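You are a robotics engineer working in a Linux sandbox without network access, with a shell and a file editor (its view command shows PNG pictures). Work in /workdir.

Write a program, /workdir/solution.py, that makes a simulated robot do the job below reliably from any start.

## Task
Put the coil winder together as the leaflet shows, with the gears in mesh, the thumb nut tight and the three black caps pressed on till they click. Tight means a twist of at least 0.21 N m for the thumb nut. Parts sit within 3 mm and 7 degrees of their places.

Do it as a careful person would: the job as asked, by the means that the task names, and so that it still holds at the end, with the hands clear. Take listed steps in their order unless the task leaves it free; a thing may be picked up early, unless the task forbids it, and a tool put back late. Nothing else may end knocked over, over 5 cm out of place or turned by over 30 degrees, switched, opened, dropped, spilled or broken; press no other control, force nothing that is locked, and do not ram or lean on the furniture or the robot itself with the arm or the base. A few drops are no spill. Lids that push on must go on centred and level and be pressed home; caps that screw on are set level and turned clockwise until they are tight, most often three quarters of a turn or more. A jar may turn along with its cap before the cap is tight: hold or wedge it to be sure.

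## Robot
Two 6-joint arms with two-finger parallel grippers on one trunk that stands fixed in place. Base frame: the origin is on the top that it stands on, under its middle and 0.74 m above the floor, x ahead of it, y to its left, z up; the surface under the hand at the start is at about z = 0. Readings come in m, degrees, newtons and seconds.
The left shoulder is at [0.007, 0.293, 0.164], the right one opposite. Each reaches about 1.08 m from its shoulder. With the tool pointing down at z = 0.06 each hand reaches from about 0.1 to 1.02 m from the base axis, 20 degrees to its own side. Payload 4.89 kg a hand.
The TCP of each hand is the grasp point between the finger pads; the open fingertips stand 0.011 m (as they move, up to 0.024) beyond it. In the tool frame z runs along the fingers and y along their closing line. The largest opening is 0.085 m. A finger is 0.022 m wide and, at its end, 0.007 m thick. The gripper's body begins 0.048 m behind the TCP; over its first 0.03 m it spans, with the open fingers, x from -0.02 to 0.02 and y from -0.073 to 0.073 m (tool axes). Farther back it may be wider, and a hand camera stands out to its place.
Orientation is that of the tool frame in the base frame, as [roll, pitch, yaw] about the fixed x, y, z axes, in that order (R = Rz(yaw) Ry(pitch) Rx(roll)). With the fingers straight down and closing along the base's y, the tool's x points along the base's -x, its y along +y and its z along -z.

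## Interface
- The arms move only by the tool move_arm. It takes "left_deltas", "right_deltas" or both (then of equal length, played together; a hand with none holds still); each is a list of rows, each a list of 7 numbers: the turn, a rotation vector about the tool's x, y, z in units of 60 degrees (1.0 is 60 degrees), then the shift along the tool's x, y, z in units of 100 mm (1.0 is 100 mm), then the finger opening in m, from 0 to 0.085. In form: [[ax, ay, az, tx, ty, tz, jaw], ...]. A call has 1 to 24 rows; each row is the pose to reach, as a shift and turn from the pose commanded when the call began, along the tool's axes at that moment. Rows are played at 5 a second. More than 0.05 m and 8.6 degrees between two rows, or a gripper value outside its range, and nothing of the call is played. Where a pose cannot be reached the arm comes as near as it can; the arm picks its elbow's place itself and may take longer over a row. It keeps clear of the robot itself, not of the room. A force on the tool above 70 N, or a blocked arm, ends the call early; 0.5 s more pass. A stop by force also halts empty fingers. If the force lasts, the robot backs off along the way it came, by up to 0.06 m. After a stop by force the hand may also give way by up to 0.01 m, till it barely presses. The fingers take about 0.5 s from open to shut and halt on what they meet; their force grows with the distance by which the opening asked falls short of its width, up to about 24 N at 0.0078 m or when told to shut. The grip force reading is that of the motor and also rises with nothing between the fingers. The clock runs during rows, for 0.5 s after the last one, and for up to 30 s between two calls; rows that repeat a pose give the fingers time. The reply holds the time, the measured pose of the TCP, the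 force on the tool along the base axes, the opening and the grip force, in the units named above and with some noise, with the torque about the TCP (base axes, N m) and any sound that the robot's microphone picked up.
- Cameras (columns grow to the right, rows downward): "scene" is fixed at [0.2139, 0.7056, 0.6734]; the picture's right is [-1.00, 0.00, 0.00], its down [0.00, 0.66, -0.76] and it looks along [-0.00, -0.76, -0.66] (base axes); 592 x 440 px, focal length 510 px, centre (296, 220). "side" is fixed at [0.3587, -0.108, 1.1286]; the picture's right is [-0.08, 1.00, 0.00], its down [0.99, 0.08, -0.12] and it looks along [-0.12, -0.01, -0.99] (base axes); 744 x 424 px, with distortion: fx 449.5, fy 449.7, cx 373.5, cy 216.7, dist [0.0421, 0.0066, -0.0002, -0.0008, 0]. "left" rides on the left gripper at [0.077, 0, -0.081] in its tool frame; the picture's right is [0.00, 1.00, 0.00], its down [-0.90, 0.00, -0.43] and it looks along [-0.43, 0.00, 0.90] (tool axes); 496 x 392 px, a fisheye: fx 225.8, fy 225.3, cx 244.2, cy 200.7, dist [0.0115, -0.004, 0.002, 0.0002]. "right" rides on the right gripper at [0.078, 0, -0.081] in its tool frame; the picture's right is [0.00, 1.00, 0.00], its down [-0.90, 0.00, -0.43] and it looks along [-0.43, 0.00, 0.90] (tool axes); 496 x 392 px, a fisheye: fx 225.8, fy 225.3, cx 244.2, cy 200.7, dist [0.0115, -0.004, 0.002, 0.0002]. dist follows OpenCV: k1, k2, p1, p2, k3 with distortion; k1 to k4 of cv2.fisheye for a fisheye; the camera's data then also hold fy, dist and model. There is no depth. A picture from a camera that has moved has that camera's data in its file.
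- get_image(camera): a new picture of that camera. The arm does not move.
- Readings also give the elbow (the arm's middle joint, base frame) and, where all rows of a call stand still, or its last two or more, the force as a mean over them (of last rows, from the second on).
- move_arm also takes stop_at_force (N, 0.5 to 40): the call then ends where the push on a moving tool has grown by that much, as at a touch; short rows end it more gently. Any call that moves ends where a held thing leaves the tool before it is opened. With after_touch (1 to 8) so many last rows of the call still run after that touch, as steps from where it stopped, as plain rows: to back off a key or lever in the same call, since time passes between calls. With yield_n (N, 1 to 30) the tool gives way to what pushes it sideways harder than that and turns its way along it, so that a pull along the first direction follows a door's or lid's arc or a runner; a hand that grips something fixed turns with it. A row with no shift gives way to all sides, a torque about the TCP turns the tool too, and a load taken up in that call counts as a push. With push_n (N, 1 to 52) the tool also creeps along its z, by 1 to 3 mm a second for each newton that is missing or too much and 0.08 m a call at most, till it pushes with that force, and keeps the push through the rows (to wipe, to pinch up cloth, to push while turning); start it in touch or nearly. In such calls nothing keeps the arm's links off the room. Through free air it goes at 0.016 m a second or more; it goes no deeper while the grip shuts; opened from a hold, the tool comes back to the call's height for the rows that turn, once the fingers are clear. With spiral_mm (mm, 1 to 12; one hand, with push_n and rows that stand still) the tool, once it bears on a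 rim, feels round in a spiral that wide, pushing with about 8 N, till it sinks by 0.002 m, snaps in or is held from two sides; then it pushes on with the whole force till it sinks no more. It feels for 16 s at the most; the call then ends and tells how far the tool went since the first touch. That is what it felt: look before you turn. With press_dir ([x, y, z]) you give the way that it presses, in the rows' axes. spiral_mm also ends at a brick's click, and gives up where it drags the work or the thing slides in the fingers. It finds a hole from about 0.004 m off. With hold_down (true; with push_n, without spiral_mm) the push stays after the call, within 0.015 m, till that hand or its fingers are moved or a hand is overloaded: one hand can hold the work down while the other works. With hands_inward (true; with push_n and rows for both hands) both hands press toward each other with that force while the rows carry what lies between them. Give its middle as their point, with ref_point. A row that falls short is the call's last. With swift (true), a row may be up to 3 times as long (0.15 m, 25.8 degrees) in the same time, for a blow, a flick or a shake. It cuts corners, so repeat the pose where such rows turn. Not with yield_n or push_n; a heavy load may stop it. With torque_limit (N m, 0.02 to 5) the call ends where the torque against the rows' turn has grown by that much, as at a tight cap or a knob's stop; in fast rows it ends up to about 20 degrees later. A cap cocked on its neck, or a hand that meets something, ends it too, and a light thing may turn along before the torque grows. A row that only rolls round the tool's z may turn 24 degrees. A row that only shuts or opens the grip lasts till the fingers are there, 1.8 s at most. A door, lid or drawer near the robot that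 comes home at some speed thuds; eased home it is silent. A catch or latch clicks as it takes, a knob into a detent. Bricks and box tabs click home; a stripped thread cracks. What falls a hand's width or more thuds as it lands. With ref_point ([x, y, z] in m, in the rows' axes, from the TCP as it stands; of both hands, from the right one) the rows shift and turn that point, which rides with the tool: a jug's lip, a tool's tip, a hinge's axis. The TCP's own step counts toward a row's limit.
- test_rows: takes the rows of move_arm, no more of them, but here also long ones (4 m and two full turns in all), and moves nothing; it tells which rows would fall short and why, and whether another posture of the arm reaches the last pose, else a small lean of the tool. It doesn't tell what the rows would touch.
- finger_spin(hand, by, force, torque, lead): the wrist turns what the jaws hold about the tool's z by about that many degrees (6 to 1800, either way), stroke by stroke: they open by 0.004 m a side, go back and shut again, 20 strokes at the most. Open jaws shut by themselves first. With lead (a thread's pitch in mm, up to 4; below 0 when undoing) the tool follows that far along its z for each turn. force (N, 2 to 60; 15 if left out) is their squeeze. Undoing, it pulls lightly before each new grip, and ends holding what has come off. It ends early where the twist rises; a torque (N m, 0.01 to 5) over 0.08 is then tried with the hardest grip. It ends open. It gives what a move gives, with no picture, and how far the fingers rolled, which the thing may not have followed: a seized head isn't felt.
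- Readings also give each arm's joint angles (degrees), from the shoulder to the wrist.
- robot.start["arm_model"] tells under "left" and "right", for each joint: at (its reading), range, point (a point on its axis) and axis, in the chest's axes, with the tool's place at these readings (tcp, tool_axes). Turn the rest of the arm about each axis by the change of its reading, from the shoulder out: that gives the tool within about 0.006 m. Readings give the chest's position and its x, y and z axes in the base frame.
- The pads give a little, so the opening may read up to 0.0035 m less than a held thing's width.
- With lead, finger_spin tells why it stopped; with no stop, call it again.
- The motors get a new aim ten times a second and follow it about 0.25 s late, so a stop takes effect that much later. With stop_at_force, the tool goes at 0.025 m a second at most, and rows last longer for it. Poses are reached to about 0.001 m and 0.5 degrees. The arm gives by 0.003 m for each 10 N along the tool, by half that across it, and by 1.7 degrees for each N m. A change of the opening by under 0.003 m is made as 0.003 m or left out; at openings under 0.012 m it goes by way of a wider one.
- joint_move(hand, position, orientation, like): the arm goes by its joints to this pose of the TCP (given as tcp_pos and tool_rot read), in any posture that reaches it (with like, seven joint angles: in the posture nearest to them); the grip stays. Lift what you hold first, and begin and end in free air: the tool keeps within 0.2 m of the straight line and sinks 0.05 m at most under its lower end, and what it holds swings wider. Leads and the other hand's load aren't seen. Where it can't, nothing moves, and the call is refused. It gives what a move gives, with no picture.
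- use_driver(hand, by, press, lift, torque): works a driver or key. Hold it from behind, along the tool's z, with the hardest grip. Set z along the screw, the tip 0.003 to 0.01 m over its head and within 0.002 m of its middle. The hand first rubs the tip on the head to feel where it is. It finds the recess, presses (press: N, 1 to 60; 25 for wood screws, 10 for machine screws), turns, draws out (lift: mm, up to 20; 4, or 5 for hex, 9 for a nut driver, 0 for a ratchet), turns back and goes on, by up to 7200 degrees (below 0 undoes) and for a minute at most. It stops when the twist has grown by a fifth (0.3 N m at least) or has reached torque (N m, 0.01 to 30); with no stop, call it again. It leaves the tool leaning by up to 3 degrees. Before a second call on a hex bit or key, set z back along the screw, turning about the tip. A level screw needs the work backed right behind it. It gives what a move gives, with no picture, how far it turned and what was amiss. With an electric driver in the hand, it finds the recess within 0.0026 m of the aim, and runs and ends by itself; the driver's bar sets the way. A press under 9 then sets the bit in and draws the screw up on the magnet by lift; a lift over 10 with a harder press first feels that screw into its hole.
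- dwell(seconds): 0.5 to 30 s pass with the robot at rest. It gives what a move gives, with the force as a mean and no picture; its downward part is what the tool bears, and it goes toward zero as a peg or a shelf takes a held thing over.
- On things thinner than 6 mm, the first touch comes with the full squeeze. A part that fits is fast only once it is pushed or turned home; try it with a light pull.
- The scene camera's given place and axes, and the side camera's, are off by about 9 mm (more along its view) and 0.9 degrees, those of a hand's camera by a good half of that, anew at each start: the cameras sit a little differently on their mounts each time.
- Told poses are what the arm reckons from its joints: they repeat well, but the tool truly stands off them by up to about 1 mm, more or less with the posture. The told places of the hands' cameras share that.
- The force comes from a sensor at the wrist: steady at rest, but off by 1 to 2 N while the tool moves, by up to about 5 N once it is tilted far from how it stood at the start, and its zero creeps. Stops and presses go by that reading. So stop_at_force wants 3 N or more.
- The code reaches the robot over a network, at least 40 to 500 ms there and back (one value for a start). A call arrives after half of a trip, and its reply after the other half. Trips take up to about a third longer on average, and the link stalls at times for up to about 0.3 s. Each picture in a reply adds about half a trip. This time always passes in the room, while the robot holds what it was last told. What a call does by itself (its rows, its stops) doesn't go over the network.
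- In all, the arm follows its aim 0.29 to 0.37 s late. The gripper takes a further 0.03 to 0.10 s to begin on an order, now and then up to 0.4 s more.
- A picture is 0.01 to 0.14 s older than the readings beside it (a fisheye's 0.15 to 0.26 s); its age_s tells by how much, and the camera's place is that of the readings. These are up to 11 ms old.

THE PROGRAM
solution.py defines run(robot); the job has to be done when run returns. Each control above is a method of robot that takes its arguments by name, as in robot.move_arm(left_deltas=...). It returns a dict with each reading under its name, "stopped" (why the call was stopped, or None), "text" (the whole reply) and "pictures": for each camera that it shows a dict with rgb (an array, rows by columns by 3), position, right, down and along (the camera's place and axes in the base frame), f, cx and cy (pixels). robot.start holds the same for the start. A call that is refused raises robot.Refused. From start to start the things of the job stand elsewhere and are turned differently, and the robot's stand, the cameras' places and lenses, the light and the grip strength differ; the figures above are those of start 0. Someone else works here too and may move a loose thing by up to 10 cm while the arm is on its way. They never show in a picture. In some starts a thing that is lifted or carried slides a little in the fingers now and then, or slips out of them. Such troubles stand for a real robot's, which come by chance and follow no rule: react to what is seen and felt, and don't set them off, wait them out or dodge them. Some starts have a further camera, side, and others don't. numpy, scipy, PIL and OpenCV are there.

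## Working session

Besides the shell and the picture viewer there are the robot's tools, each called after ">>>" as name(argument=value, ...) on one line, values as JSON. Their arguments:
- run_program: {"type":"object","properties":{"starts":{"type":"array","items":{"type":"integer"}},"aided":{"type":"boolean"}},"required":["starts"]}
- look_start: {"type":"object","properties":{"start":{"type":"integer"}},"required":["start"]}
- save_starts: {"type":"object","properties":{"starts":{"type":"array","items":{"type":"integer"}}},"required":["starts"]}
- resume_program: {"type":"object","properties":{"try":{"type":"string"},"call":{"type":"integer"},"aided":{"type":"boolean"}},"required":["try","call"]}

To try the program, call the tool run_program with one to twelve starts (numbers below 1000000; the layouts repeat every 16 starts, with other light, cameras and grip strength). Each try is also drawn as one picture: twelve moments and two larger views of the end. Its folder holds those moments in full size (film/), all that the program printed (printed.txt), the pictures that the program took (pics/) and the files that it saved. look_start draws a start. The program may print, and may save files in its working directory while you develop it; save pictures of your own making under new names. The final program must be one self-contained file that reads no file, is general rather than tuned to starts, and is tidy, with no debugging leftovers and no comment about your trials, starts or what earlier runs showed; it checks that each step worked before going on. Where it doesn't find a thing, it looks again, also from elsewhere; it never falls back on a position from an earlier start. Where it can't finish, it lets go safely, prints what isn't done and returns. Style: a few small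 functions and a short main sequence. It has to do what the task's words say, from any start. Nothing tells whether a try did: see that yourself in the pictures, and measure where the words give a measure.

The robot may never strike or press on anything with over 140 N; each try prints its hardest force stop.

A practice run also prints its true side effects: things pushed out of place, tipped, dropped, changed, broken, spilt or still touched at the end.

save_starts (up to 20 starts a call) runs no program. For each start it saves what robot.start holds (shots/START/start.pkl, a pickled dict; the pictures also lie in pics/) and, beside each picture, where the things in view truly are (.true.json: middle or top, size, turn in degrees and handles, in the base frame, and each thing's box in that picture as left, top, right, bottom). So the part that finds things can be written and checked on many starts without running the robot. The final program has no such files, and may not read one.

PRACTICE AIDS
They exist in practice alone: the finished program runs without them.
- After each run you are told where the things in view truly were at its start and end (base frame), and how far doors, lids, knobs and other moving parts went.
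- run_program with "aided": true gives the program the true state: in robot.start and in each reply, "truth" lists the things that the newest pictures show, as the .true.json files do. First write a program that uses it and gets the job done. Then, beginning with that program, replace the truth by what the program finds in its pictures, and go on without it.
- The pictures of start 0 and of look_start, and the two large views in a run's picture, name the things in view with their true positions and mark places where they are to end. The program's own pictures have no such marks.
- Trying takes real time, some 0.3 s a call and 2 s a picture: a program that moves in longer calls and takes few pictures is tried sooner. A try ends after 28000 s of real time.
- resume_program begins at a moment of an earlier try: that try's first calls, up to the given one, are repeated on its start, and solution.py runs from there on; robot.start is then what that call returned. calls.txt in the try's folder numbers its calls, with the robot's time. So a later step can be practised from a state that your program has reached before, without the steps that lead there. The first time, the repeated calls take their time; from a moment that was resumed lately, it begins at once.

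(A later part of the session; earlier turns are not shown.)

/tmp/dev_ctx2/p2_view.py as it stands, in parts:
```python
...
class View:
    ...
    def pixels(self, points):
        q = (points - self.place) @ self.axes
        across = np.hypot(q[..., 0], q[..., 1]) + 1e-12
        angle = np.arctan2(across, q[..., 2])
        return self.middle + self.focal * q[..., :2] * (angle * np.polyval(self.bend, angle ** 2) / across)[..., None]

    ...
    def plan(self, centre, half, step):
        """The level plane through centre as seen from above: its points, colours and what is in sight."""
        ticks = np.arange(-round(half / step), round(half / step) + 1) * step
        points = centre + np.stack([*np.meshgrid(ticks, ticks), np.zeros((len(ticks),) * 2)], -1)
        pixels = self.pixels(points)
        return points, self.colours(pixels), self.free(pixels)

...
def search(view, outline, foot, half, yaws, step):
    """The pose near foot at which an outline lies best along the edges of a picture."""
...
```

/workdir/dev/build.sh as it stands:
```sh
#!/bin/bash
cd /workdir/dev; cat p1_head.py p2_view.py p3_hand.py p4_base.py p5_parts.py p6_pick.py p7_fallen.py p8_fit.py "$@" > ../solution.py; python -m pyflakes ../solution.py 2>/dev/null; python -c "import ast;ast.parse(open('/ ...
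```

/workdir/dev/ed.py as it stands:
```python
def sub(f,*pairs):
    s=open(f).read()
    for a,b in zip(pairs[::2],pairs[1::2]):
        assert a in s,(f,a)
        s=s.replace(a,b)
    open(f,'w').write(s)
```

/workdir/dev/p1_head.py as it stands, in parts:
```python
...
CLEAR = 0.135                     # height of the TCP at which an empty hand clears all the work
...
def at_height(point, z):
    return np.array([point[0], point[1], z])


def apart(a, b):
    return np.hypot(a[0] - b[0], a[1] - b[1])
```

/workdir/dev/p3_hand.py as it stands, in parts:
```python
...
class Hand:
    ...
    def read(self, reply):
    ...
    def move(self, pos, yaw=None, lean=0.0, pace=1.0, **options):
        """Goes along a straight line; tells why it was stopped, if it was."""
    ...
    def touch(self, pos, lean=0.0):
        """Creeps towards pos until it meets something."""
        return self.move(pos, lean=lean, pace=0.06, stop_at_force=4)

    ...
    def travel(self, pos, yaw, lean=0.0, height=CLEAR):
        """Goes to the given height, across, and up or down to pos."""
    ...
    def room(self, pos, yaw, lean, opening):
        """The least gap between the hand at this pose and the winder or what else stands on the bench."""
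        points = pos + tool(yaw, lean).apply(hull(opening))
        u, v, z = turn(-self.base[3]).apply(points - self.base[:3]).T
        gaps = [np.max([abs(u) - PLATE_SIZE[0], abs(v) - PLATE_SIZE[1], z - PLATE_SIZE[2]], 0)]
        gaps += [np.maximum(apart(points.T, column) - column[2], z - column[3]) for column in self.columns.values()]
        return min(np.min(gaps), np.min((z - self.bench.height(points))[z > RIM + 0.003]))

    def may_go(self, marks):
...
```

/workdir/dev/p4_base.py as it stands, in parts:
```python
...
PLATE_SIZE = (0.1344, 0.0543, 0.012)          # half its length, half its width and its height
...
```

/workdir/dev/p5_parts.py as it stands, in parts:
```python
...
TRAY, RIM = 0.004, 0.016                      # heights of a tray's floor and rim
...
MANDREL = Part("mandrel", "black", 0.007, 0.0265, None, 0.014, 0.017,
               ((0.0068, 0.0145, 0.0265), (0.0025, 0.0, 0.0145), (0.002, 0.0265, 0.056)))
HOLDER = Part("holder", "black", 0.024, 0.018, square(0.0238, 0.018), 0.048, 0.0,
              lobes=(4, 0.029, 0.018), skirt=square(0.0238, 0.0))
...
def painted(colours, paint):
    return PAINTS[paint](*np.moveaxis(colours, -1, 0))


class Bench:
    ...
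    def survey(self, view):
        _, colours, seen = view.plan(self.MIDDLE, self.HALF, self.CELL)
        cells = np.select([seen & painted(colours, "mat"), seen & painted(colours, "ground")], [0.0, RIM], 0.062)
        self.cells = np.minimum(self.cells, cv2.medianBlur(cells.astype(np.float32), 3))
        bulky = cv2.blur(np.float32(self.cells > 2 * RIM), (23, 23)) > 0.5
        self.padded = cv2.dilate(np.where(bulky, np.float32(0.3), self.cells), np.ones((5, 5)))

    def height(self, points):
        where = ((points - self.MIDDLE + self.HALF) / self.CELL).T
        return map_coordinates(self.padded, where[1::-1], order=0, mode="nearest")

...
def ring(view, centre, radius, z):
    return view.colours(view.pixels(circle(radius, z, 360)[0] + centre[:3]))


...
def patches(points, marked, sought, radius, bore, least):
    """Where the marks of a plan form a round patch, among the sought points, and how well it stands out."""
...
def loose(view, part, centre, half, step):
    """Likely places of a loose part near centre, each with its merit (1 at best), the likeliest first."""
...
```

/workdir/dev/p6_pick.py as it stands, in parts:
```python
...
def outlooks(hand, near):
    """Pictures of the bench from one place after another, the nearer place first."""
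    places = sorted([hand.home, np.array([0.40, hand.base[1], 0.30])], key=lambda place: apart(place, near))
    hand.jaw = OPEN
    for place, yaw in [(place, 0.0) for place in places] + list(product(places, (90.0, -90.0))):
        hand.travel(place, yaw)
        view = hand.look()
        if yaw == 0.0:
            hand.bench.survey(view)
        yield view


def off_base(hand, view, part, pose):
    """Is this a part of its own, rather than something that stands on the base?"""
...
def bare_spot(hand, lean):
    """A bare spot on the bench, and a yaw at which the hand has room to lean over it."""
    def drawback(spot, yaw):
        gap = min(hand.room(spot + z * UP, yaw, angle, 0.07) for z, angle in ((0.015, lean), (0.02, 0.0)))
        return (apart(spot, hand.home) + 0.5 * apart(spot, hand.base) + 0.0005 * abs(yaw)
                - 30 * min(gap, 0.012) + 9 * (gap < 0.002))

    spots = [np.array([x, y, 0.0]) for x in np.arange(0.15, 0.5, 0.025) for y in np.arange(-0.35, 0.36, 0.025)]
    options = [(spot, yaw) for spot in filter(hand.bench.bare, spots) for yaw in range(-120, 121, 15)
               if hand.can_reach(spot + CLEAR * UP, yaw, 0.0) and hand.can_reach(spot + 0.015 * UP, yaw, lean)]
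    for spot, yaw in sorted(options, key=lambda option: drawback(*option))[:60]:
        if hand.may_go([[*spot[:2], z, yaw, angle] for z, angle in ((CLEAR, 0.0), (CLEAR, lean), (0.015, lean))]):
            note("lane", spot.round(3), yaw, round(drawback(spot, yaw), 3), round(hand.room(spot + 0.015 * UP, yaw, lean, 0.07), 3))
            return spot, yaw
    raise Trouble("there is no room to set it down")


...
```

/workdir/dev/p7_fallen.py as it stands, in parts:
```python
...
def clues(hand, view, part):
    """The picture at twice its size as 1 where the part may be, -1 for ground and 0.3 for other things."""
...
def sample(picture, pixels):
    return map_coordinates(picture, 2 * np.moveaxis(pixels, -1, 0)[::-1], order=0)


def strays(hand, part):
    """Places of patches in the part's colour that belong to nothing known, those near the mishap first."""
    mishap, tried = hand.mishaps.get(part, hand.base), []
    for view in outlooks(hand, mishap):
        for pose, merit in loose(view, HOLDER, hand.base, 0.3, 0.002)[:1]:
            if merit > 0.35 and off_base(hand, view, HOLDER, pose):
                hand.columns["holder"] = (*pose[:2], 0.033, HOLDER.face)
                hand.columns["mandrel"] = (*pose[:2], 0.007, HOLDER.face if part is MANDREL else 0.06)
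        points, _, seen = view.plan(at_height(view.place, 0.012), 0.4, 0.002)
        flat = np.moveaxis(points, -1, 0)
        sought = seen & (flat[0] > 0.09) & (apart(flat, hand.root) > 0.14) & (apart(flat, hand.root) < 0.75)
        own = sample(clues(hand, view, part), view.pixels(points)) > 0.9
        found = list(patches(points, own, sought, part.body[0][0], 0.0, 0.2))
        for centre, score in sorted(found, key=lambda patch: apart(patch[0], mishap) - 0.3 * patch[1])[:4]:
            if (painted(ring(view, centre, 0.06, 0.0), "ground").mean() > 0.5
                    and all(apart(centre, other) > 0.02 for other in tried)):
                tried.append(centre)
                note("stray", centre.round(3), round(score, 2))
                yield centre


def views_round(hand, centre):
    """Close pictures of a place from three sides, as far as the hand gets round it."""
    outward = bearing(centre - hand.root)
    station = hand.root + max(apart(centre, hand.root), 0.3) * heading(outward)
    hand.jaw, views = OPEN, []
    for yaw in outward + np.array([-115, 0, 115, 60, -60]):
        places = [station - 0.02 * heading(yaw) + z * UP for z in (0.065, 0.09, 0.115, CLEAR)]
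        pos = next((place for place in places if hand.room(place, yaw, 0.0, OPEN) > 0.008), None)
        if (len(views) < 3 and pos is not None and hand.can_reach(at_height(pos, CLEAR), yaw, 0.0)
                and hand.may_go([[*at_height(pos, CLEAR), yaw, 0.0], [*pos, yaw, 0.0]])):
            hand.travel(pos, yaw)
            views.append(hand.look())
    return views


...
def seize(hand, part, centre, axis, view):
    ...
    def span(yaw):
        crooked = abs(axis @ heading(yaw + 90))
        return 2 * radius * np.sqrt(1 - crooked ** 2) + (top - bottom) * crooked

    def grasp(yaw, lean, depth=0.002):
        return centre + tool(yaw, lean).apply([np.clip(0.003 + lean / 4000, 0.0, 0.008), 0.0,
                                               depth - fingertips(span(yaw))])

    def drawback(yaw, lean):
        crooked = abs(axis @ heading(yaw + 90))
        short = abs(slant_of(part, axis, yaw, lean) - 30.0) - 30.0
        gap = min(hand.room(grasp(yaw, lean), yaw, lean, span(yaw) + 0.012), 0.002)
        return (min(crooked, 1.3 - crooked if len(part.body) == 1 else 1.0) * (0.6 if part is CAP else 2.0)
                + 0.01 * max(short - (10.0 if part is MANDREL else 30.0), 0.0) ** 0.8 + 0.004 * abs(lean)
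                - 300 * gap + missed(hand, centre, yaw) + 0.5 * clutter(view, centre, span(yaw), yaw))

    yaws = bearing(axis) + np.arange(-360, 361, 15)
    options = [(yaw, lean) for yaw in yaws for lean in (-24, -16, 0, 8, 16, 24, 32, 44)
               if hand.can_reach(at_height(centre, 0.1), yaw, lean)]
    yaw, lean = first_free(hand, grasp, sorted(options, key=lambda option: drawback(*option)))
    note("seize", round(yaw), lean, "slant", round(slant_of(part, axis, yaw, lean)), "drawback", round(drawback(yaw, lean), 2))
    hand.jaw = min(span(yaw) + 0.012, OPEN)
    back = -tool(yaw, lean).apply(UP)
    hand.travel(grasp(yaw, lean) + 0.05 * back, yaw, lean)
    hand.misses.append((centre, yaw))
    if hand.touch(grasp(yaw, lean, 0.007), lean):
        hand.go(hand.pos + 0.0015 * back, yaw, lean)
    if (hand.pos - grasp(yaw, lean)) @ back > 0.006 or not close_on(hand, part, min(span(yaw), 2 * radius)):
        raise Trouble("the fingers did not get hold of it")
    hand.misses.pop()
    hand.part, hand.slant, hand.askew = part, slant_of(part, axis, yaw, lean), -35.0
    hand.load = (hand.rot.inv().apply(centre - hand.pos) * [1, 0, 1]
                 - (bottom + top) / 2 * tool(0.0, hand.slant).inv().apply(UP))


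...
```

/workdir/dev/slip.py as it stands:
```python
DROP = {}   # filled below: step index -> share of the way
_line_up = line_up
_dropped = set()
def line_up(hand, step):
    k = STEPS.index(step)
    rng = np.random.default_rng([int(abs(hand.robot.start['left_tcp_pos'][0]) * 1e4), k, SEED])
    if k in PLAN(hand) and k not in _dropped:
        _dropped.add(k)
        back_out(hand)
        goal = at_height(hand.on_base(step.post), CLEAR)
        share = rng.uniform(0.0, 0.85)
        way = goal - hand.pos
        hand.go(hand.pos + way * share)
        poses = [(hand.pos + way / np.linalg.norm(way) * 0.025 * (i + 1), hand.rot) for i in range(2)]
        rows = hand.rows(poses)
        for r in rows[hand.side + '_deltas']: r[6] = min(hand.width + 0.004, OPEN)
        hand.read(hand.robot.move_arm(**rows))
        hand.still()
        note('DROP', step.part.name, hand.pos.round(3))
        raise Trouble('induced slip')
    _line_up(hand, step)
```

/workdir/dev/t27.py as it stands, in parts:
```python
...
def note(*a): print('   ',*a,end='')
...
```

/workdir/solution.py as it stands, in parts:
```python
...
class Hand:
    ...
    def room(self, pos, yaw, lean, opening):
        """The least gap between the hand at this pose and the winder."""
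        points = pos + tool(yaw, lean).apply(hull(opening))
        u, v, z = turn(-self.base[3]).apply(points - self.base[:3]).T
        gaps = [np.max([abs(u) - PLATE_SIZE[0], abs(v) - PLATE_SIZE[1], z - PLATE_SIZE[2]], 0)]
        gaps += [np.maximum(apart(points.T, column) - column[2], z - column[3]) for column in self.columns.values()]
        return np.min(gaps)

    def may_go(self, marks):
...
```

View /workdir/v/a.png

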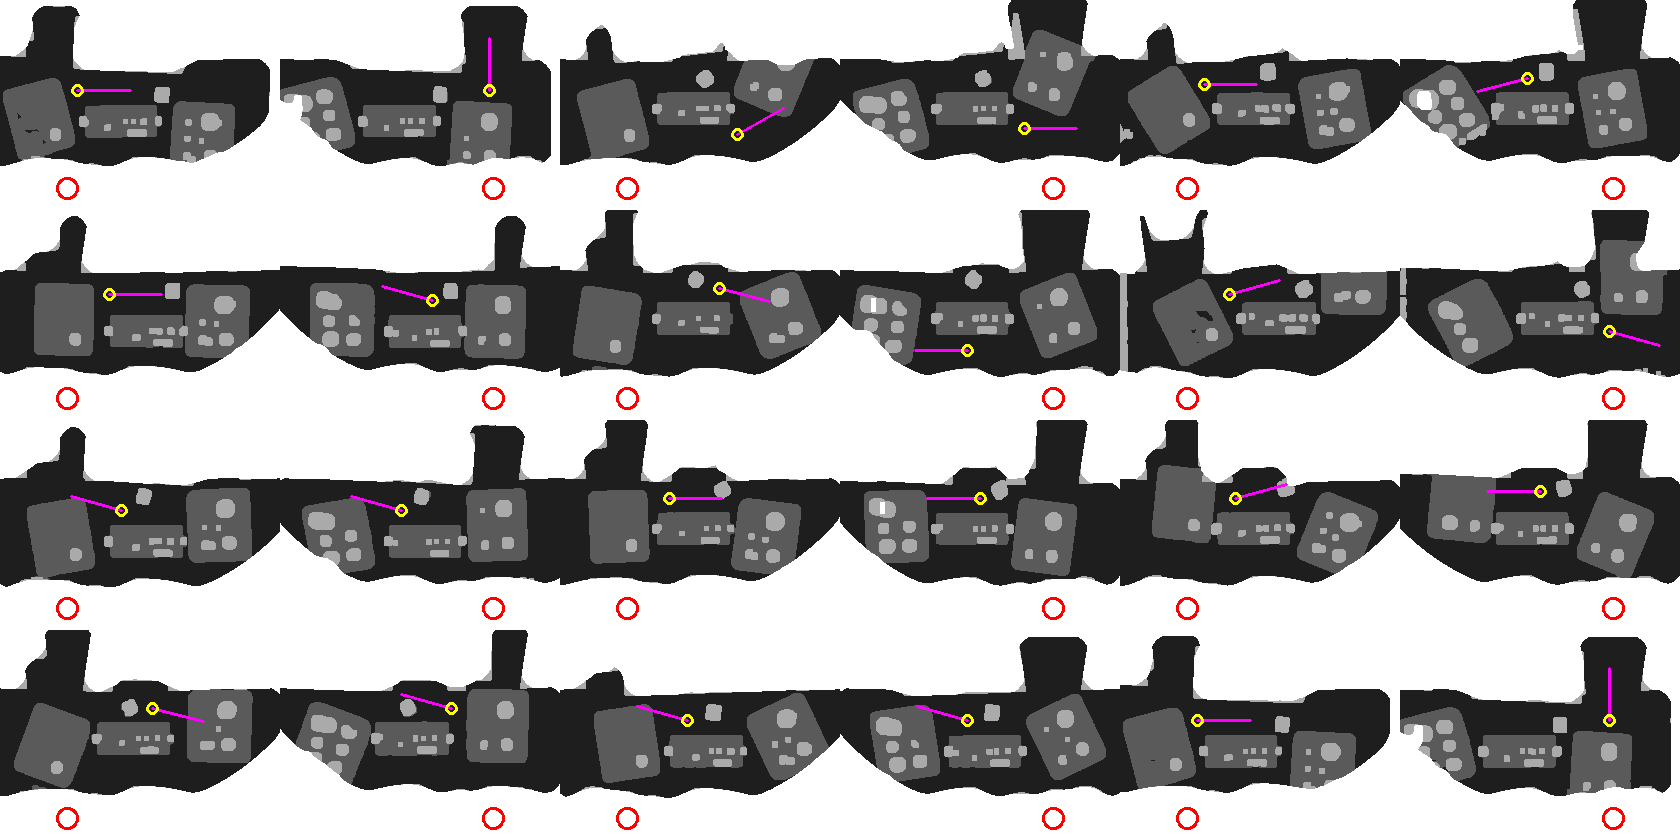

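```bash
cd /workdir/dev; python - <<'EOF'
from ed import sub
sub('p3_hand.py','''        gaps = [np.max([abs(u) - PLATE_SIZE[0], abs(v) - PLATE_SIZE[1], z - PLATE_SIZE[2]], 0)]
''','''        beside = np.maximum(abs(u) - PLATE_SIZE[0], abs(v) - PLATE_SIZE[1])
        gaps = [np.maximum(beside, z - PLATE_SIZE[2]),
                np.where((beside > 0.035) & (z > RIM + 0.003), z - self.bench.height(points), 1.0)]
''','''        return min(np.min(gaps), np.min((z - self.bench.height(points))[z > RIM + 0.003]))
''','''        return np.min(gaps)
''')
sub('p6_pick.py','''        if yaw == 0.0:
            hand.bench.survey(view)
''','''        hand.bench.survey(view)
''','''for place, yaw in [(place, 0.0) for place in places] + list(product(places, (90.0, -90.0))):''',
'''for which, yaw in ((0, 0.0), (1, 0.0), (1, 90.0), (1, -90.0), (0, -90.0), (0, 90.0)):''','''        hand.travel(place, yaw)
''','''        hand.travel(places[which], yaw)
''','np.arange(0.15, 0.5, 0.025) for y in np.arange(-0.35, 0.36, 0.025)','np.arange(0.15, 0.56, 0.025) for y in np.arange(-0.4, 0.41, 0.025)')
s=open('p7_fallen.py').read()
a=s.index('def strays'); b=s.index('def views_round')
s=s[:a]+'''def strays(hand, part):
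    """Places of patches in the part's colour that belong to nothing known, those near the mishap first."""
    mishap = hand.mishaps.get(part, hand.base)
    views, found, tried = list(outlooks(hand, hand.home)), [], []
    holders = [sight for view in views[:2] for sight in loose(view, HOLDER, hand.base, 0.3, 0.002)
               if sight[1] > 0.35 and off_base(hand, view, HOLDER, sight[0])]
    if holders:
        x, y = max(holders, key=lambda sight: sight[1])[0][:2]
        hand.columns.update(holder=(x, y, 0.033, HOLDER.face), pin=(x, y, 0.007, 0.01 if part is MANDREL else 0.06))
    for view in views:
        points, _, seen = view.plan(at_height(view.place, 0.012), 0.4, 0.002)
        flat = np.moveaxis(points, -1, 0)
        sought = seen & (flat[0] > 0.09) & (apart(flat, hand.root) > 0.14) & (apart(flat, hand.root) < 0.75)
        own = sample(clues(hand, view, part), view.pixels(points)) > 0.9
        found += [patch for patch in patches(points, own, sought, part.body[0][0], 0.0, 0.2)
                  if painted(ring(view, patch[0], 0.06, 0.0), "ground").mean() > 0.5]
    for centre, score in sorted(found, key=lambda patch: apart(patch[0], mishap) - 0.5 * patch[1]):
        if len(tried) < 6 and all(apart(centre, other) > 0.025 for other in tried):
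            tried.append(centre)
            note("stray", centre.round(3), round(score, 2))
            yield centre


'''+s[b:]
open('p7_fallen.py','w').write(s)
sub('p7_fallen.py','''        gap = min(hand.room(grasp(yaw, lean), yaw, lean, span(yaw) + 0.012), 0.002)
''','''        gap = hand.room(grasp(yaw, lean), yaw, lean, span(yaw) + 0.012)
''','''- 300 * gap + missed''','''+ (gap < 0.002) * (1.0 - 40 * gap) + missed''','''    hand.travel(grasp(yaw, lean) + 0.05 * back, yaw, lean)
    hand.misses.append((centre, yaw))
    if hand.touch(grasp(yaw, lean, 0.007), lean):
''','''    hand.travel(at_height(grasp(yaw, lean) + 0.04 * back, CLEAR), yaw, lean)
    hand.misses.append((centre, yaw))
    if (hand.move(grasp(yaw, lean) + 0.04 * back, yaw, lean, stop_at_force=6)
            or hand.touch(grasp(yaw, lean, 0.007), lean)):
''')
EOF
python t27.py | cut -c1-110; cat > plan.py <<'EOF'
SEED = 1
def PLAN(hand):
    return (0, 1, 3, 4, 5, 6, 7, 8, 9, 12)
EOF
./build.sh spy.py slip.py plan.py
```

```text
    lane [0.4  0.25 0.  ] -90 -0.023 0.009    lane [ 0.4   -0.275  0.   ] 0 -0.138 0.019 start10 1.0
    lane [ 0.225 -0.15   0.   ] -45 0.277 0.014    lane [ 0.275 -0.225  0.   ] 105 -0.062 0.014 start11 0.6
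    lane [0.425 0.225 0.   ] -90 9.225 0.002    lane [ 0.525 -0.275  0.   ] 0 -0.022 0.019 start17 0.6
    lane [0.425 0.125 0.   ] -90 0.011 0.019    lane [ 0.4  -0.05  0.  ] 75 -0.008 0.012 _start2 0.6
    lane [ 0.2   -0.175  0.   ] 45 0.385 0.01    lane [ 0.55  -0.275  0.   ] 0 0.01 0.019 _start3 0.7
    lane [0.425 0.125 0.   ] -75 0.097 0.009    lane [ 0.275 -0.275  0.   ] -105 -0.105 0.019 _start5 0.7
    lane [0.4   0.075 0.   ] 75 0.022 0.015    lane [0.4   0.075 0.   ] 75 0.122 0.015 _start6 0.5
    lane [0.55  0.325 0.   ] -15 0.013 0.019    lane [0.45 0.   0.  ] 90 0.134 0.009 _start7 0.8
    lane [0.45 0.1  0.  ] -75 0.24 0.004    lane [ 0.525 -0.275  0.   ] 0 -0.022 0.019 _start8 1.1
    lane [0.5   0.325 0.   ] -15 -0.051 0.019    lane [ 0.45  -0.125  0.   ] 75 9.799 -0.016 _start9 0.6
    lane [0.4  0.05 0.  ] 75 0.057 0.011    lane [ 0.525 -0.275  0.   ] 0 -0.026 0.019 start12 0.6
    lane [0.4  0.25 0.  ] -90 -0.001 0.008    lane [ 0.4   -0.275  0.   ] 0 -0.139 0.019 start26 1.0
```

>>> run_program(starts=[10,7,12,3], aided=true)

```text
start 10: the program ran to its end; ended at 14874 s after 6264 calls; force stops 1, the hardest at 74 N; side effects: none; picture: runs/016_start10/film.png
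truly, at the start (base frame, m): brake pad middle [0.204, 0.423, 0.008], turned -76.0 degrees; brake pad middle [0.372, 0.373, 0.008], turned -76.0 degrees; wire spool middle [0.346, 0.455, 0.024], turned -76.0 degrees; pressure plate middle [0.299, 0.355, 0.008], turned -76.0 degrees; guide pulley middle [0.227, 0.336, 0.011], turned -76.0 degrees; chuck pinion middle [0.139, -0.184, 0.022], turned -93.0 degrees; idler gear middle [0.138, -0.274, 0.014], turned -93.0 degrees; crank gear middle [0.274, -0.272, 0.023], turned -93.0 degrees; winding mandrel middle [0.38, -0.08, 0.032], turned -96.0 degrees; thumb nut middle [0.272, 0.441, 0.012], turned -76.0 degrees; push cap middle [0.209, -0.183, 0.011], turned -93.0 degrees; push cap middle [0.201, -0.238, 0.011], turned -93.0 degrees; push cap middle [0.274, -0.187, 0.011], turned -93.0 degrees; large unit middle [0.352, 0.935, 0.047], turned -30.0 degrees; leaflet middle [0.579, 0.048, 0.133], turned -93.0 degrees; large unit middle [0.352, 0.987, 0.047], turned -50.0 degrees
truly, at the end (base frame, m): brake pad middle [0.277, 0.177, 0.066], turned 83.0 degrees; brake pad middle [0.277, 0.178, 0.018], turned 13.0 degrees; wire spool middle [0.278, 0.178, 0.042], turned 114.0 degrees; pressure plate middle [0.277, 0.178, 0.074], turned 100.0 degrees; guide pulley middle [0.255, 0.116, 0.042], turned 68.0 degrees; chuck pinion middle [0.361, -0.341, 0.012], turned 155.0 degrees; idler gear middle [0.277, 0.034, 0.026], turned -19.0 degrees; crank gear middle [0.399, -0.315, 0.008], turned -45.0 degrees; winding mandrel middle [0.381, -0.076, 0.032], turned -98.0 degrees; thumb nut middle [0.277, 0.178, 0.086], turned 55.0 degrees; push cap middle [0.37, -0.271, 0.008], turned 180.0 degrees; push cap middle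 [0.255, 0.116, 0.057], turned 75.0 degrees; push cap middle [0.354, -0.274, 0.008], turned 9.0 degrees; gear tray middle [0.389, -0.143, 0.045], turned -178.0 degrees; spool parts tray middle [0.288, 0.398, 0.008], turned -76.0 degrees; mandrel holder middle [0.38, -0.079, 0.009], turned -98.0 degrees
 fingers met something beside it
crank gear: the fingers met something beside it
crank gear: the fingers met something beside it
crank gear: the fingers met something beside it
not done: the crank gear could not be fitted
cap: induced slip
cap: the fingers did not get hold of it
cap: the fingers did not get hold of it
cap: the fingers did not get hold of it
cap: the fingers did not get hold of it
cap: the fingers did not get hold of it
cap: the fingers did not get hold of it
cap: the fingers did not get hold of it
cap: the fingers did not get hold of it
cap: the fingers did not get hold of it
cap: the fingers did not get hold of it
cap: the fingers did not get hold of it
cap: the fingers did not get hold of it
cap: the fingers did not get hold of it
cap: the fingers did not get hold of it
cap: stopped in row 3 (right hand): the held thing left the tool; the commanded pose is now the measured one
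cap: stopped in row 3 (right hand): the held thing left the tool; the commanded pose is now the measured one
cap: stopped in row 3 (right hand): the held thing left the tool; the commanded pose is now the measured one
cap: stopped in row 3 (right hand): the held thing left the tool; the commanded pose is now the measured one
not done: the cap could not be fitted
cap: stopped in row 3 (right hand): the held thing left the tool; the commanded pose is now the measured one
cap: stopped in row 4 (right hand): the held thing left the tool; the commanded pose is now the measured one
cap: the fingers did not get hold of it
cap: the fingers did not get hold of it
cap: the fingers did not get hold of it
cap: the fingers did not get hold of it
cap: the fingers did not get hold of it
cap: the fingers did not get hold of it
cap: the fingers did not get hold of it
cap: the fingers did not get hold of it
cap: the fingers did not get hold of it
cap: the fingers did not get hold of it
not done: the cap could not be fitted
mandrel: the fingers did not get hold of it
mandrel: the fingers did not get hold of it
mandrel: the fingers did not get hold of it
mandrel: the fingers did not get hold of it
mandrel: the fingers did not get hold of it
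mandrel: the fingers did not get hold of it
mandrel: the fingers did not get hold of it
mandrel: the fingers did not get hold of it
mandrel: the fingers did not get hold of it
mandrel: the fingers did not get hold of it
mandrel: the fingers did not get hold of it
mandrel: the fingers did not get hold of it
not done: the mandrel could not be fitted

start 7: the program ran to its end; ended at 7420 s after 4709 calls; force stops 0; side effects: none; picture: runs/016_start7/film.png
truly, at the start (base frame, m): brake pad middle [0.257, 0.364, 0.008], turned -88.0 degrees; brake pad middle [0.411, 0.28, 0.008], turned -88.0 degrees; wire spool middle [0.402, 0.365, 0.024], turned -88.0 degrees; pressure plate middle [0.336, 0.277, 0.008], turned -88.0 degrees; guide pulley middle [0.261, 0.274, 0.011], turned -88.0 degrees; chuck pinion middle [0.226, -0.192, 0.022], turned -97.0 degrees; idler gear middle [0.219, -0.282, 0.014], turned -97.0 degrees; crank gear middle [0.355, -0.29, 0.023], turned -97.0 degrees; winding mandrel middle [0.477, -0.079, 0.032], turned -59.0 degrees; thumb nut middle [0.327, 0.367, 0.012], turned -88.0 degrees; push cap middle [0.296, -0.196, 0.011], turned -97.0 degrees; push cap middle [0.284, -0.25, 0.011], turned -97.0 degrees; push cap middle [0.36, -0.205, 0.011], turned -97.0 degrees; leaflet middle [0.673, -0.005, 0.133], turned -91.0 degrees; mandrel holder middle [0.477, -0.079, 0.009], turned -59.0 degrees; small carton middle [0.707, 0.46, 0.045], turned -84.0 degrees
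truly, at the end (base frame, m): brake pad middle [0.327, 0.128, 0.018], turned -142.0 degrees; brake pad middle [0.327, 0.128, 0.066], turned 24.0 degrees; wire spool middle [0.327, 0.128, 0.042], turned 45.0 degrees; pressure plate middle [0.327, 0.128, 0.073], turned -4.0 degrees; guide pulley middle [0.305, 0.066, 0.042], turned 66.0 degrees; chuck pinion middle [0.321, 0.018, 0.043], turned -81.0 degrees; idler gear middle [0.327, -0.017, 0.026], turned 142.0 degrees; crank gear middle [0.495, -0.029, 0.033], turned 170.0 degrees; winding mandrel middle [0.422, -0.016, 0.007], turned 36.0 degrees; thumb nut middle [0.327, 0.128, 0.085], turned -52.0 degrees; push cap middle [0.305, 0.066, 0.057], turned -51.0 degrees; push cap middle [0.473, -0.305, 0.008], turned 152.0 degrees; push cap middle [0.327, -0.017, 0.044], turned -44.0 degrees; spool parts tray middle [0.334, 0.322, 0.008], turned -88.0 degrees; gear tray middle [0.294, -0.252, 0.008], turned -97.0 degrees; mandrel holder middle [0.476, -0.078, 0.009], turned -59.0 degrees
brake pad: induced slip
spool: induced slip
pressure plate: induced slip
thumb nut: induced slip
guide pulley: induced slip
chuck pinion: induced slip
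idler gear: induced slip
crank gear: induced slip
cap: induced slip
cap: it did not go on
cap: it was not found
cap: the fingers did not get hold of it
cap: it was not found
cap: it was not found
cap: it was not found
cap: it was not found
cap: the fingers did not get hold of it
cap: it was not found
cap: it was not found
cap: it was not found
cap: the fingers did not get hold of it
not done: the cap could not be fitted
mandrel: induced slip
mandrel: the fingers did not get hold of it
mandrel: the fingers did not get hold of it
mandrel: the fingers did not get hold of it
mandrel: the fingers did not get hold of it
mandrel: the fingers did not get hold of it
mandrel: the fingers did not get hold of it
mandrel: the fingers did not get hold of it
mandrel: the fingers did not get hold of it
mandrel: the fingers did not get hold of it
mandrel: the fingers did not get hold of it
mandrel: the fingers did not get hold of it
not done: the mandrel could not be fitted

start 12: the program ran to its end; ended at 3680 s after 2110 calls; force stops 0; side effects: pressed on wally+ with the arm or base; picture: runs/016_start12/film.png
truly, at the start (base frame, m): brake pad middle [0.226, 0.324, 0.008], turned -82.0 degrees; brake pad middle [0.387, 0.257, 0.008], turned -82.0 degrees; wire spool middle [0.37, 0.34, 0.024], turned -82.0 degrees; pressure plate middle [0.313, 0.246, 0.008], turned -82.0 degrees; guide pulley middle [0.239, 0.235, 0.011], turned -82.0 degrees; chuck pinion middle [0.243, -0.323, 0.022], turned -64.0 degrees; idler gear middle [0.286, -0.402, 0.014], turned -64.0 degrees; crank gear middle [0.404, -0.335, 0.023], turned -64.0 degrees; winding mandrel middle [0.427, -0.048, 0.032], turned -97.0 degrees; thumb nut middle [0.295, 0.334, 0.012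], turned -82.0 degrees; push cap middle [0.304, -0.289, 0.011], turned -64.0 degrees; push cap middle [0.323, -0.34, 0.011], turned -64.0 degrees; push cap middle [0.362, -0.261, 0.011], turned -64.0 degrees; leaflet middle [0.608, 0.088, 0.133], turned -88.0 degrees; mandrel holder middle [0.427, -0.048, 0.009], turned -97.0 degrees; small carton middle [0.657, 0.41, 0.045], turned -84.0 degrees
truly, at the end (base frame, m): brake pad middle [0.277, 0.078, 0.065], turned 78.0 degrees; brake pad middle [0.277, 0.078, 0.018], turned -92.0 degrees; wire spool middle [0.277, 0.078, 0.041], turned -94.0 degrees; pressure plate middle [0.277, 0.078, 0.073], turned 108.0 degrees; guide pulley middle [0.255, 0.016, 0.042], turned -162.0 degrees; chuck pinion middle [0.277, -0.036, 0.034], turned 156.0 degrees; idler gear middle [0.277, -0.067, 0.026], turned 57.0 degrees; crank gear middle [0.277, -0.111, 0.035], turned -88.0 degrees; winding mandrel middle [0.427, -0.048, 0.032], turned -97.0 degrees; thumb nut middle [0.277, 0.078, 0.085], turned 90.0 degrees; push cap middle [0.525, -0.217, 0.007], turned 54.0 degrees; push cap middle [0.323, -0.34, 0.011], turned -64.0 degrees; push cap middle [0.362, -0.261, 0.011], turned -64.0 degrees; gear tray middle [0.332, -0.336, 0.008], turned -64.0 degrees; spool parts tray middle [0.307, 0.292, 0.008], turned -81.0 degrees; mandrel holder middle [0.427, -0.048, 0.009], turned -97.0 degrees
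d on something outside); the commanded pose is now the measured one
cap: stopped in row 9 (right hand): the arm was blocked (hand on something outside); the commanded pose is now the measured one
cap: stopped in row 9 (right hand): the arm was blocked (hand on something outside); the commanded pose is now the measured one
cap: stopped in row 9 (right hand): the arm was blocked (hand on something outside); the commanded pose is now the measured one
cap: stopped in row 9 (right hand): the arm was blocked (hand on something outside); the commanded pose is now the measured one
cap: stopped in row 9 (right hand): the arm was blocked (hand on something outside); the commanded pose is now the measured one
cap: stopped in row 9 (right hand): the arm was blocked (hand on something outside); the commanded pose is now the measured one
not done: the cap could not be fitted
mandrel: stopped in row 9 (right hand): the arm was blocked (hand on something outside); the commanded pose is now the measured one
mandrel: stopped in row 9 (right hand): the arm was blocked (hand on something outside); the commanded pose is now the measured one
mandrel: stopped in row 9 (right hand): the arm was blocked (hand on something outside); the commanded pose is now the measured one
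mandrel: stopped in row 2 (right hand): the arm was blocked (hand on something outside); the commanded pose is now the measured one
mandrel: stopped in row 9 (right hand): the arm was blocked (hand on something outside); the commanded pose is now the measured one
mandrel: stopped in row 9 (right hand): the arm was blocked (hand on something outside); the commanded pose is now the measured one
mandrel: stopped in row 9 (right hand): the arm was blocked (hand on something outside); the commanded pose is now the measured one
mandrel: stopped in row 9 (right hand): the arm was blocked (hand on something outside); the commanded pose is now the measured one
mandrel: stopped in row 9 (right hand): the arm was blocked (hand on something outside); the commanded pose is now the measured one
mandrel: stopped in row 9 (right hand): the arm was blocked (hand on something outside); the commanded pose is now the measured one
mandrel: stopped in row 9 (right hand): the arm was blocked (hand on something outside); the commanded pose is now the measured one
mandrel: stopped in row 9 (right hand): the arm was blocked (hand on something outside); the commanded pose is now the measured one
not done: the mandrel could not be fitted

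start 3: the program ran to its end; ended at 6159 s after 3554 calls; force stops 1, the hardest at 70 N; side effects: none; picture: runs/016_start3/film.png
truly, at the start (base frame, m): brake pad middle [0.234, 0.424, 0.008], turned -99.0 degrees; brake pad middle [0.368, 0.311, 0.008], turned -99.0 degrees; wire spool middle [0.376, 0.396, 0.024], turned -99.0 degrees; pressure plate middle [0.294, 0.323, 0.008], turned -99.0 degrees; guide pulley middle [0.22, 0.335, 0.011], turned -99.0 degrees; chuck pinion middle [0.25, -0.289, 0.022], turned -68.0 degrees; idler gear middle [0.288, -0.37, 0.014], turned -68.0 degrees; crank gear middle [0.41, -0.311, 0.023], turned -68.0 degrees; winding mandrel middle [0.478, 0.023, 0.032], turned -130.0 degrees; thumb nut middle [0.303, 0.413, 0.012], turned -99.0 degrees; push cap middle [0.313, -0.258, 0.011], turned -68.0 degrees; push cap middle [0.329, -0.311, 0.011], turned -68.0 degrees; push cap middle [0.373, -0.234, 0.011], turned -68.0 degrees; leaflet middle [0.644, 0.05, 0.133], turned -89.0 degrees; mandrel holder middle [0.477, 0.023, 0.009], turned -130.0 degrees; spool parts tray middle [0.301, 0.368, 0.008], turned -99.0 degrees
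truly, at the end (base frame, m): 
e); the commanded pose is now the measured one
crank gear: stopped in row 9 (right hand): the arm was blocked (hand on something outside); the commanded pose is now the measured one
crank gear: stopped in row 9 (right hand): the arm was blocked (hand on something outside); the commanded pose is now the measured one
crank gear: stopped in row 9 (right hand): the arm was blocked (hand on something outside); the commanded pose is now the measured one
crank gear: stopped in row 9 (right hand): the arm was blocked (hand on something outside); the commanded pose is now the measured one
crank gear: stopped in row 9 (right hand): the arm was blocked (hand on something outside); the commanded pose is now the measured one
crank gear: stopped in row 9 (right hand): the arm was blocked (hand on something outside); the commanded pose is now the measured one
crank gear: stopped in row 9 (right hand): the arm was blocked (hand on something outside); the commanded pose is now the measured one
not done: the crank gear could not be fitted
cap: stopped in row 9 (right hand): the arm was blocked (hand on something outside); the commanded pose is now the measured one
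cap: stopped in row 9 (right hand): the arm was blocked (hand on something outside); the commanded pose is now the measured one
cap: stopped in row 9 (right hand): the arm was blocked (hand on something outside); the commanded pose is now the measured one
cap: stopped in row 9 (right hand): the arm was blocked (hand on something outside); the commanded pose is now the measured one
cap: stopped in row 9 (right hand): the arm was blocked (hand on something outside); the commanded pose is now the measured one
cap: stopped in row 3 (right hand): the held thing left the tool; the commanded pose is now the measured one
cap: induced slip
cap: the fingers met something beside it
cap: it did not click
cap: it did not click
cap: it did not click
cap: it did not click
cap: it did not click
cap: the fingers met something beside it
mandrel: induced slip
mandrel: the fingers did not get hold of it
mandrel: the fingers did not get hold of it
mandrel: the fingers did not get hold of it
mandrel: the fingers did not get hold of it
mandrel: the fingers did not get hold of it
mandrel: the fingers did not get hold of it
mandrel: the fingers did not get hold of it
mandrel: the fingers did not get hold of it
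mandrel: the fingers did not get hold of it
mandrel: the fingers did not get hold of it
not done: the mandrel could not be fitted
```

```bash
cd /workdir/dev; cat > nn.py <<'EOF'
import sys,re
run=sys.argv[1]; steps=[int(k) for k in sys.argv[2].split(',')] if len(sys.argv)>2 else range(13); lim=int(sys.argv[3]) if len(sys.argv)>3 else 700
k=-1; out={}; n=0
for l in open(f'/workdir/runs/{run}/log.txt'):
    l=l.rstrip()
    m=re.match(r'(\d+) ',l)
    if m: n=int(m[1])
    if l.startswith('# STEP'): k+=1; out[k]=[f'[{k} {l[7:]} @{n}]']; continue
    if k<0: continue
    if l.startswith('#'):
        if l.startswith(('# outlook','# hover','# not free')): continue
        l=re.sub(r'np.float\d+|seat 0.\d+|stopped in row \d+ .\w+ hand.: |; the commanded.*','',l[2:])
        l=re.sub(r'\[([-\d. e]+)\]',lambda m:'('+' '.join(str(round(float(x)*1000)) for x in m[1].split())+')' if l.startswith(('lie','stray','lane','DROP')) else m[0],l)
        if l.startswith(('lie','seize','TROUBLE','DROP')): l=f'@{n} '+l
        out[k].append(re.sub(' +',' ',l))
    elif 'LOOK' in l and re.search(r'tilt',l):
        out[k].append('{'+l.split(' ',4)[4].replace(',','').replace(' yaw ',' y').replace(' tilt ',' t')+'}')
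for k in steps:
    if k in out: print('|'.join(out[k])[:lim])
EOF
for s in 10 7 12 3; do echo == $s; python nn.py 016_start$s 0,1,2,3,4,5 520; done
```

```text
== 10
[0 brake pad @38]|{small carton [657 510 45] y-84.0 t0}|@54 DROP brake pad (341 311 135)|@54 TROUBLE brake pad induced slip|{brake pad [362 356 8] y-77.0 t0}|on post [0 0] |stray (361 353 12) 0.87|@88 lie (362 356 8) tilt 4 to 23 merit 0.89|foot 0.0191 |{brake pad [277 178 18] y22.0 t0}|on post [0.8356 0.019 ] 
[1 spool @108]|@125 DROP spool (329 268 135)|@125 TROUBLE spool induced slip|{wire spool [350 329 31] y-71.0 t17}|on post [0 0] |stray (349 322 12) 1.0|@159 lie (350 329 30) tilt 18 to 101 merit 0.89|@159 seize -79 0 slant 18 drawback 0.58|lane (375 250 0) 0 -0.172 0.013|{wire spool [375 250 20] y8.0 t0}|@192 lie (374 251 20) tilt 1 to -155 merit 0.89|foot 0.0212 |{wire spool [277 178 42] y127.0 t0}|on post [0.7701 0.0245] 
[2 brake pad @212]|stray (204 421 12) 0.89|@241 lie (203 423 9) tilt 3 to 154 merit 0.56|lane (375 250 0) 75 -0.134 0.019|{brake pad [376 250 4] y0.0 t0}|foot 0.0614 |{brake pad [277 178 66] y117.0 t0}|on post [0.6849 0.0621] 
[3 pressure plate @283]|lane (375 250 0) 0 -0.172 0.017|{pressure plate [376 250 4] y-60.0 t0}|@321 DROP pressure plate (313 204 136)|@321 TROUBLE pressure plate induced slip|on post [0 0] |stray (371 262 12) 1.0|@355 lie (370 259 6) tilt 7 to -4 merit 0.85|foot 0.07 |{pressure plate [277 178 74] y113.0 t180}|on post [0.7969 0.0717] 
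[4 thumb nut @374]|lane (375 250 0) 0 -0.172 0.015|{thumb nut [376 250 8] y-81.0 t0}|@414 DROP thumb nut (282 183 135)|@414 TROUBLE thumb nut induced slip|{thumb nut [358 234 8] y-33.0 t180}|on post [0 0] |stray (357 234 12) 0.98|@448 lie (358 235 11) tilt 41 to 16 merit 0.62|@448 seize 16 8 slant -33 drawback 0.28|lane (375 250 0) 0 -0.172 0.018|@482 lie (380 251 11) tilt 40 to 28 merit 0.57|@482 seize 28 8 slant -32 drawback 0.27|lane (375 250 0) 0 -0.172 0.018|{thumb nut [381 250 8] y-75.0 t180}|@516 lie (380 25
[5 guide pulley @914]|{brake pad [277 177 66] y83.0 t0}|lane (375 250 0) -15 -0.164 0.017|{guide pulley [375 250 7] y-63.0 t0}|@954 DROP guide pulley (275 139 135)|@954 TROUBLE guide pulley induced slip|{guide pulley [399 167 7] y-59.0 t0}|on post [0 0] |stray (397 169 12) 0.98|@989 lie (397 167 9) tilt 2 to -22 merit 0.82|foot 0.035 |{guide pulley [255 116 42] y68.0 t0}|on post [0.7313 0.0351] 
== 7
[0 brake pad @38]|lane (525 350 0) 0 -0.017 0.02|{brake pad [525 350 4] y-73.0 t0; small carton [707 460 45] y-84.0 t0}|@77 DROP brake pad (334 134 135)|@77 TROUBLE brake pad induced slip|{brake pad [373 172 14] y-53.0 t34}|on post [0 0] |stray (372 171 12) 0.95|@111 lie (372 172 14) tilt 31 to 88 merit 0.88|@111 seize -92 8 slant 39 drawback 0.31|lane (450 150 0) 45 -0.045 0.019|{brake pad [450 151 4] y78.0 t0}|@147 lie (450 150 5) tilt 3 to -124 merit 0.9|foot 0.0701 |{brake pad [327 128 18] y-142.0 t0}|on post [
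[1 spool @166]|@183 DROP spool (377 288 135)|@183 TROUBLE spool induced slip|{wire spool [393 336 24] y-77.0 t0}|on post [0 0] |stray (391 339 12) 0.99|@217 lie (393 335 24) tilt 2 to 96 merit 0.94|foot 0.0223 |{wire spool [327 128 42] y45.0 t0}|on post [0.8161 0.0234] 
[2 brake pad @237]|stray (407 278 12) 0.84|@266 lie (411 280 8) tilt 4 to 39 merit 0.89|foot 0.0613 |{brake pad [327 128 66] y24.0 t0}|on post [0.7808 0.0605] 
[3 pressure plate @285]|@302 DROP pressure plate (332 214 135)|@302 TROUBLE pressure plate induced slip|{pressure plate [336 266 8] y-88.0 t0}|on post [0 0] |stray (335 267 12) 0.9|@336 lie (337 266 9) tilt 18 to 26 merit 0.76|@336 seize 11 0 slant -17 drawback 0.38|lane (450 150 0) -30 -0.053 0.023|{pressure plate [451 150 4] y-129.0 t0}|@367 lie (450 150 6) tilt 9 to -49 merit 0.79|foot 0.07 |{pressure plate [327 128 74] y-4.0 t0}|on post [0.7812 0.0707] 
[4 thumb nut @386]|@403 DROP thumb nut (359 288 135)|@403 TROUBLE thumb nut induced slip|{thumb nut [369 336 12] y-81.0 t0}|on post [0 0] |stray (369 341 12) 0.91|@437 lie (370 337 16) tilt 45 to 33 merit 0.51|@437 seize 33 16 slant -29 drawback 0.29|lane (450 150 0) -30 -0.053 0.023|{thumb nut [455 147 8] y-143.0 t0}|@472 lie (456 148 13) tilt 41 to 29 merit 0.52|@472 seize 29 8 slant -33 drawback 0.28|lane (450 150 0) -30 -0.053 0.023|@506 lie (455 148 13) tilt 41 to 31 merit 0.52|@506 seize 31 8 slant -33 drawba
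[5 guide pulley @700]|lane (450 150 0) -30 -0.053 0.022|{guide pulley [450 150 7] y-81.0 t0}|@738 DROP guide pulley (300 63 134)|@738 TROUBLE guide pulley induced slip|{guide pulley [351 88 21] y-73.0 t0}|on post [0 0] |stray (347 87 12) 0.93|@773 lie (350 88 22) tilt 5 to -120 merit 0.52|@773 seize -45 16 slant 15 drawback 0.93|lane (450 150 0) -30 -0.053 0.02|{guide pulley [450 149 7] y-59.0 t0}|@808 lie (450 150 8) tilt 2 to 88 merit 0.78|foot 0.0348 |{guide pulley [305 66 42] y66.0 t0}|on post [0.7164 0.0338] 
== 12
[0 brake pad @38]|@54 DROP brake pad (324 154 134)|@54 TROUBLE brake pad induced slip|{brake pad [350 200 17] y-78.0 t30}|on post [0 0] |stray (350 196 12) 0.93|@88 lie (350 200 17) tilt 28 to 95 merit 0.88|@88 seize -85 0 slant 28 drawback 0.36|@95 TROUBLE brake pad the fingers did not get hold of it|{brake pad [350 200 17] y-77.0 t29}|on post [0 0] |stray (351 199 12) 0.91|@129 lie (351 200 17) tilt 28 to 96 merit 0.88|@129 seize 141 0 slant -20 drawback 0.92|lane (400 125 0) 0 -0.048 0.023|{brake pad [226 326 8]
[1 spool @179]|{small carton [657 410 45] y-84.0 t0}|@196 DROP spool (309 170 134)|@196 TROUBLE spool induced slip|{wire spool [327 221 29] y-88.0 t11; pressure plate [312 252 8] y-81.0 t0}|on post [0 0] |stray (324 216 12) 0.96|@230 lie (326 220 28) tilt 10 to -54 merit 0.78|@236 seize 141 0 slant 10 drawback 0.53|lane (400 125 0) 0 -0.048 0.021|{wire spool [400 122 20] y135.0 t0}|@268 lie (400 123 20) tilt 0 to -108 merit 0.94|foot 0.0216 |{wire spool [277 78 42] y-94.0 t0}|on post [0.8391 0.0236] 
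[2 brake pad @288]|stray (226 322 12) 0.84|@317 lie (226 325 9) tilt 4 to 30 merit 0.58|@327 TROUBLE brake pad it is not in the hand|on post [0 0] |stray (227 325 12) 0.82|@363 lie (226 325 9) tilt 2 to 33 merit 0.58|lane (400 125 0) 0 -0.048 0.02|{brake pad [400 125 4] y-51.0 t0}|foot 0.06 |{brake pad [277 78 66] y78.0 t0}|on post [0.726 0.0621] 
[3 pressure plate @405]|@422 DROP pressure plate (292 153 135)|@422 TROUBLE pressure plate induced slip|{pressure plate [302 202 14] y-71.0 t25}|on post [0 0] |stray (301 200 12) 0.97|@456 lie (302 203 15) tilt 33 to 73 merit 0.79|@456 seize -107 32 slant 65 drawback 0.42|@464 TROUBLE pressure plate the fingers did not get hold of it|{pressure plate [295 208 8] y-54.0 t0}|on post [0 0] |stray (296 210 12) 0.94|@500 lie (296 208 10) tilt 17 to 13 merit 0.8|@500 seize 13 0 slant -17 drawback 0.28|@506 TROUBLE pressur
[4 thumb nut @837]|lane (400 125 0) 0 -0.048 0.015|{thumb nut [400 125 8] y-65.0 t0}|@875 DROP thumb nut (328 98 134)|@875 TROUBLE thumb nut induced slip|{thumb nut [372 115 8] y-58.0 t0}|on post [0 0] |stray (371 113 12) 0.98|@909 lie (373 115 15) tilt 40 to 5 merit 0.7|@909 seize 5 8 slant -32 drawback 0.27|lane (400 125 0) -15 -0.04 0.023|{thumb nut [406 123 8] y-78.0 t0}|@943 lie (406 124 15) tilt 39 to 20 merit 0.7|@943 seize 20 8 slant -31 drawback 0.27|lane (400 125 0) -15 -0.04 0.023|{thumb nut [405 124 8] 
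[5 guide pulley @1169]|lane (400 125 0) 0 -0.048 0.015|{guide pulley [400 125 7] y-36.0 t0}|@1207 DROP guide pulley (260 18 135)|@1207 TROUBLE guide pulley induced slip|{guide pulley [357 -21 7] y97.0 t180}|on post [0 0] |stray (358 -19 12) 0.97|@1242 lie (356 -21 9) tilt 3 to -142 merit 0.79|@1250 TROUBLE guide pulley the fingers met something beside it|on post [0 0] |stray (357 -19 12) 0.99|@1287 lie (357 -21 9) tilt 1 to -85 merit 0.79|@1295 TROUBLE guide pulley the fingers met something beside it|on post [0 0] 
== 3
[0 brake pad @38]|{small carton [707 460 45] y-84.0 t0}|lane (500 350 0) 0 -0.048 0.02|{brake pad [501 350 4] y-101.0 t0}|@77 DROP brake pad (414 241 135)|@77 TROUBLE brake pad induced slip|{brake pad [446 279 4] y-102.0 t0}|on post [0 0] |stray (442 275 12) 0.84|@111 lie (446 279 5) tilt 6 to -74 merit 0.88|foot 0.0198 |{brake pad [327 128 18] y9.0 t0}|on post [0.8082 0.0197] 
[1 spool @131]|@148 DROP spool (344 216 135)|@148 TROUBLE spool induced slip|{wire spool [220 128 20] y31.0 t0}|on post [0 0] |stray (217 133 12) 0.99|stray (215 337 12) 0.75|@182 lie (215 346 -29) tilt 86 to -179 merit -0.04|stray (567 240 12) 0.73|stray (297 431 12) 0.68|@197 lie (346 397 -114) tilt 22 to 133 merit nan|stray (289 315 12) 0.41|@213 lie (327 382 68) tilt 64 to 99 merit nan|stray (300 254 12) 0.26|@229 lie (358 318 86) tilt 72 to 94 merit 0.0|lane (425 200 0) -15 -0.104 0.02|{wire spool [425 199 20]
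[2 brake pad @275]|stray (365 308 12) 0.76|@304 lie (368 312 8) tilt 6 to 31 merit 0.87|foot 0.0602 |{brake pad [327 128 66] y12.0 t0}|on post [0.7397 0.062 ] 
[3 pressure plate @323]|lane (425 200 0) -15 -0.104 0.021|{pressure plate [425 200 4] y-91.0 t0}|@361 DROP pressure plate (365 157 135)|@361 TROUBLE pressure plate induced slip|{pressure plate [406 186 4] y-91.0 t0}|on post [0 0] |stray (405 181 12) 0.99|@395 lie (406 187 6) tilt 10 to 10 merit 0.88|@403 TROUBLE pressure plate the fingers met something beside it|on post [0 0] |stray (404 190 12) 1.0|@438 lie (406 187 6) tilt 10 to 12 merit 0.88|foot 0.0698 |{pressure plate [327 128 74] y4.0 t0}|on post [0.9219 0.07
[4 thumb nut @457]|lane (425 200 0) -15 -0.104 0.021|{thumb nut [425 199 8] y-113.0 t0}|@495 DROP thumb nut (378 166 135)|@495 TROUBLE thumb nut induced slip|{thumb nut [417 193 8] y-104.0 t0}|on post [0 0] |stray (418 194 12) 1.0|@529 lie (417 194 14) tilt 41 to 16 merit 0.63|@529 seize 16 8 slant -33 drawback 0.28|lane (425 200 0) -15 -0.104 0.022|{thumb nut [430 198 8] y-135.0 t0}|@563 lie (430 198 14) tilt 41 to -97 merit 0.54|@563 seize 83 0 slant 41 drawback 0.23|lane (425 200 0) 75 -0.074 0.013|{thumb nut [4
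[5 guide pulley @1572]|@1589 DROP guide pulley (363 136 135)|@1589 TROUBLE guide pulley induced slip|{guide pulley [418 190 7] y-13.0 t180; thumb nut [443 185 15] y-91.0 t90}|on post [0 0] |stray (418 190 12) 0.94|@1625 lie (418 190 9) tilt 3 to -163 merit 0.76|foot 0.0348 |on post [0.791 0.0348] 
```

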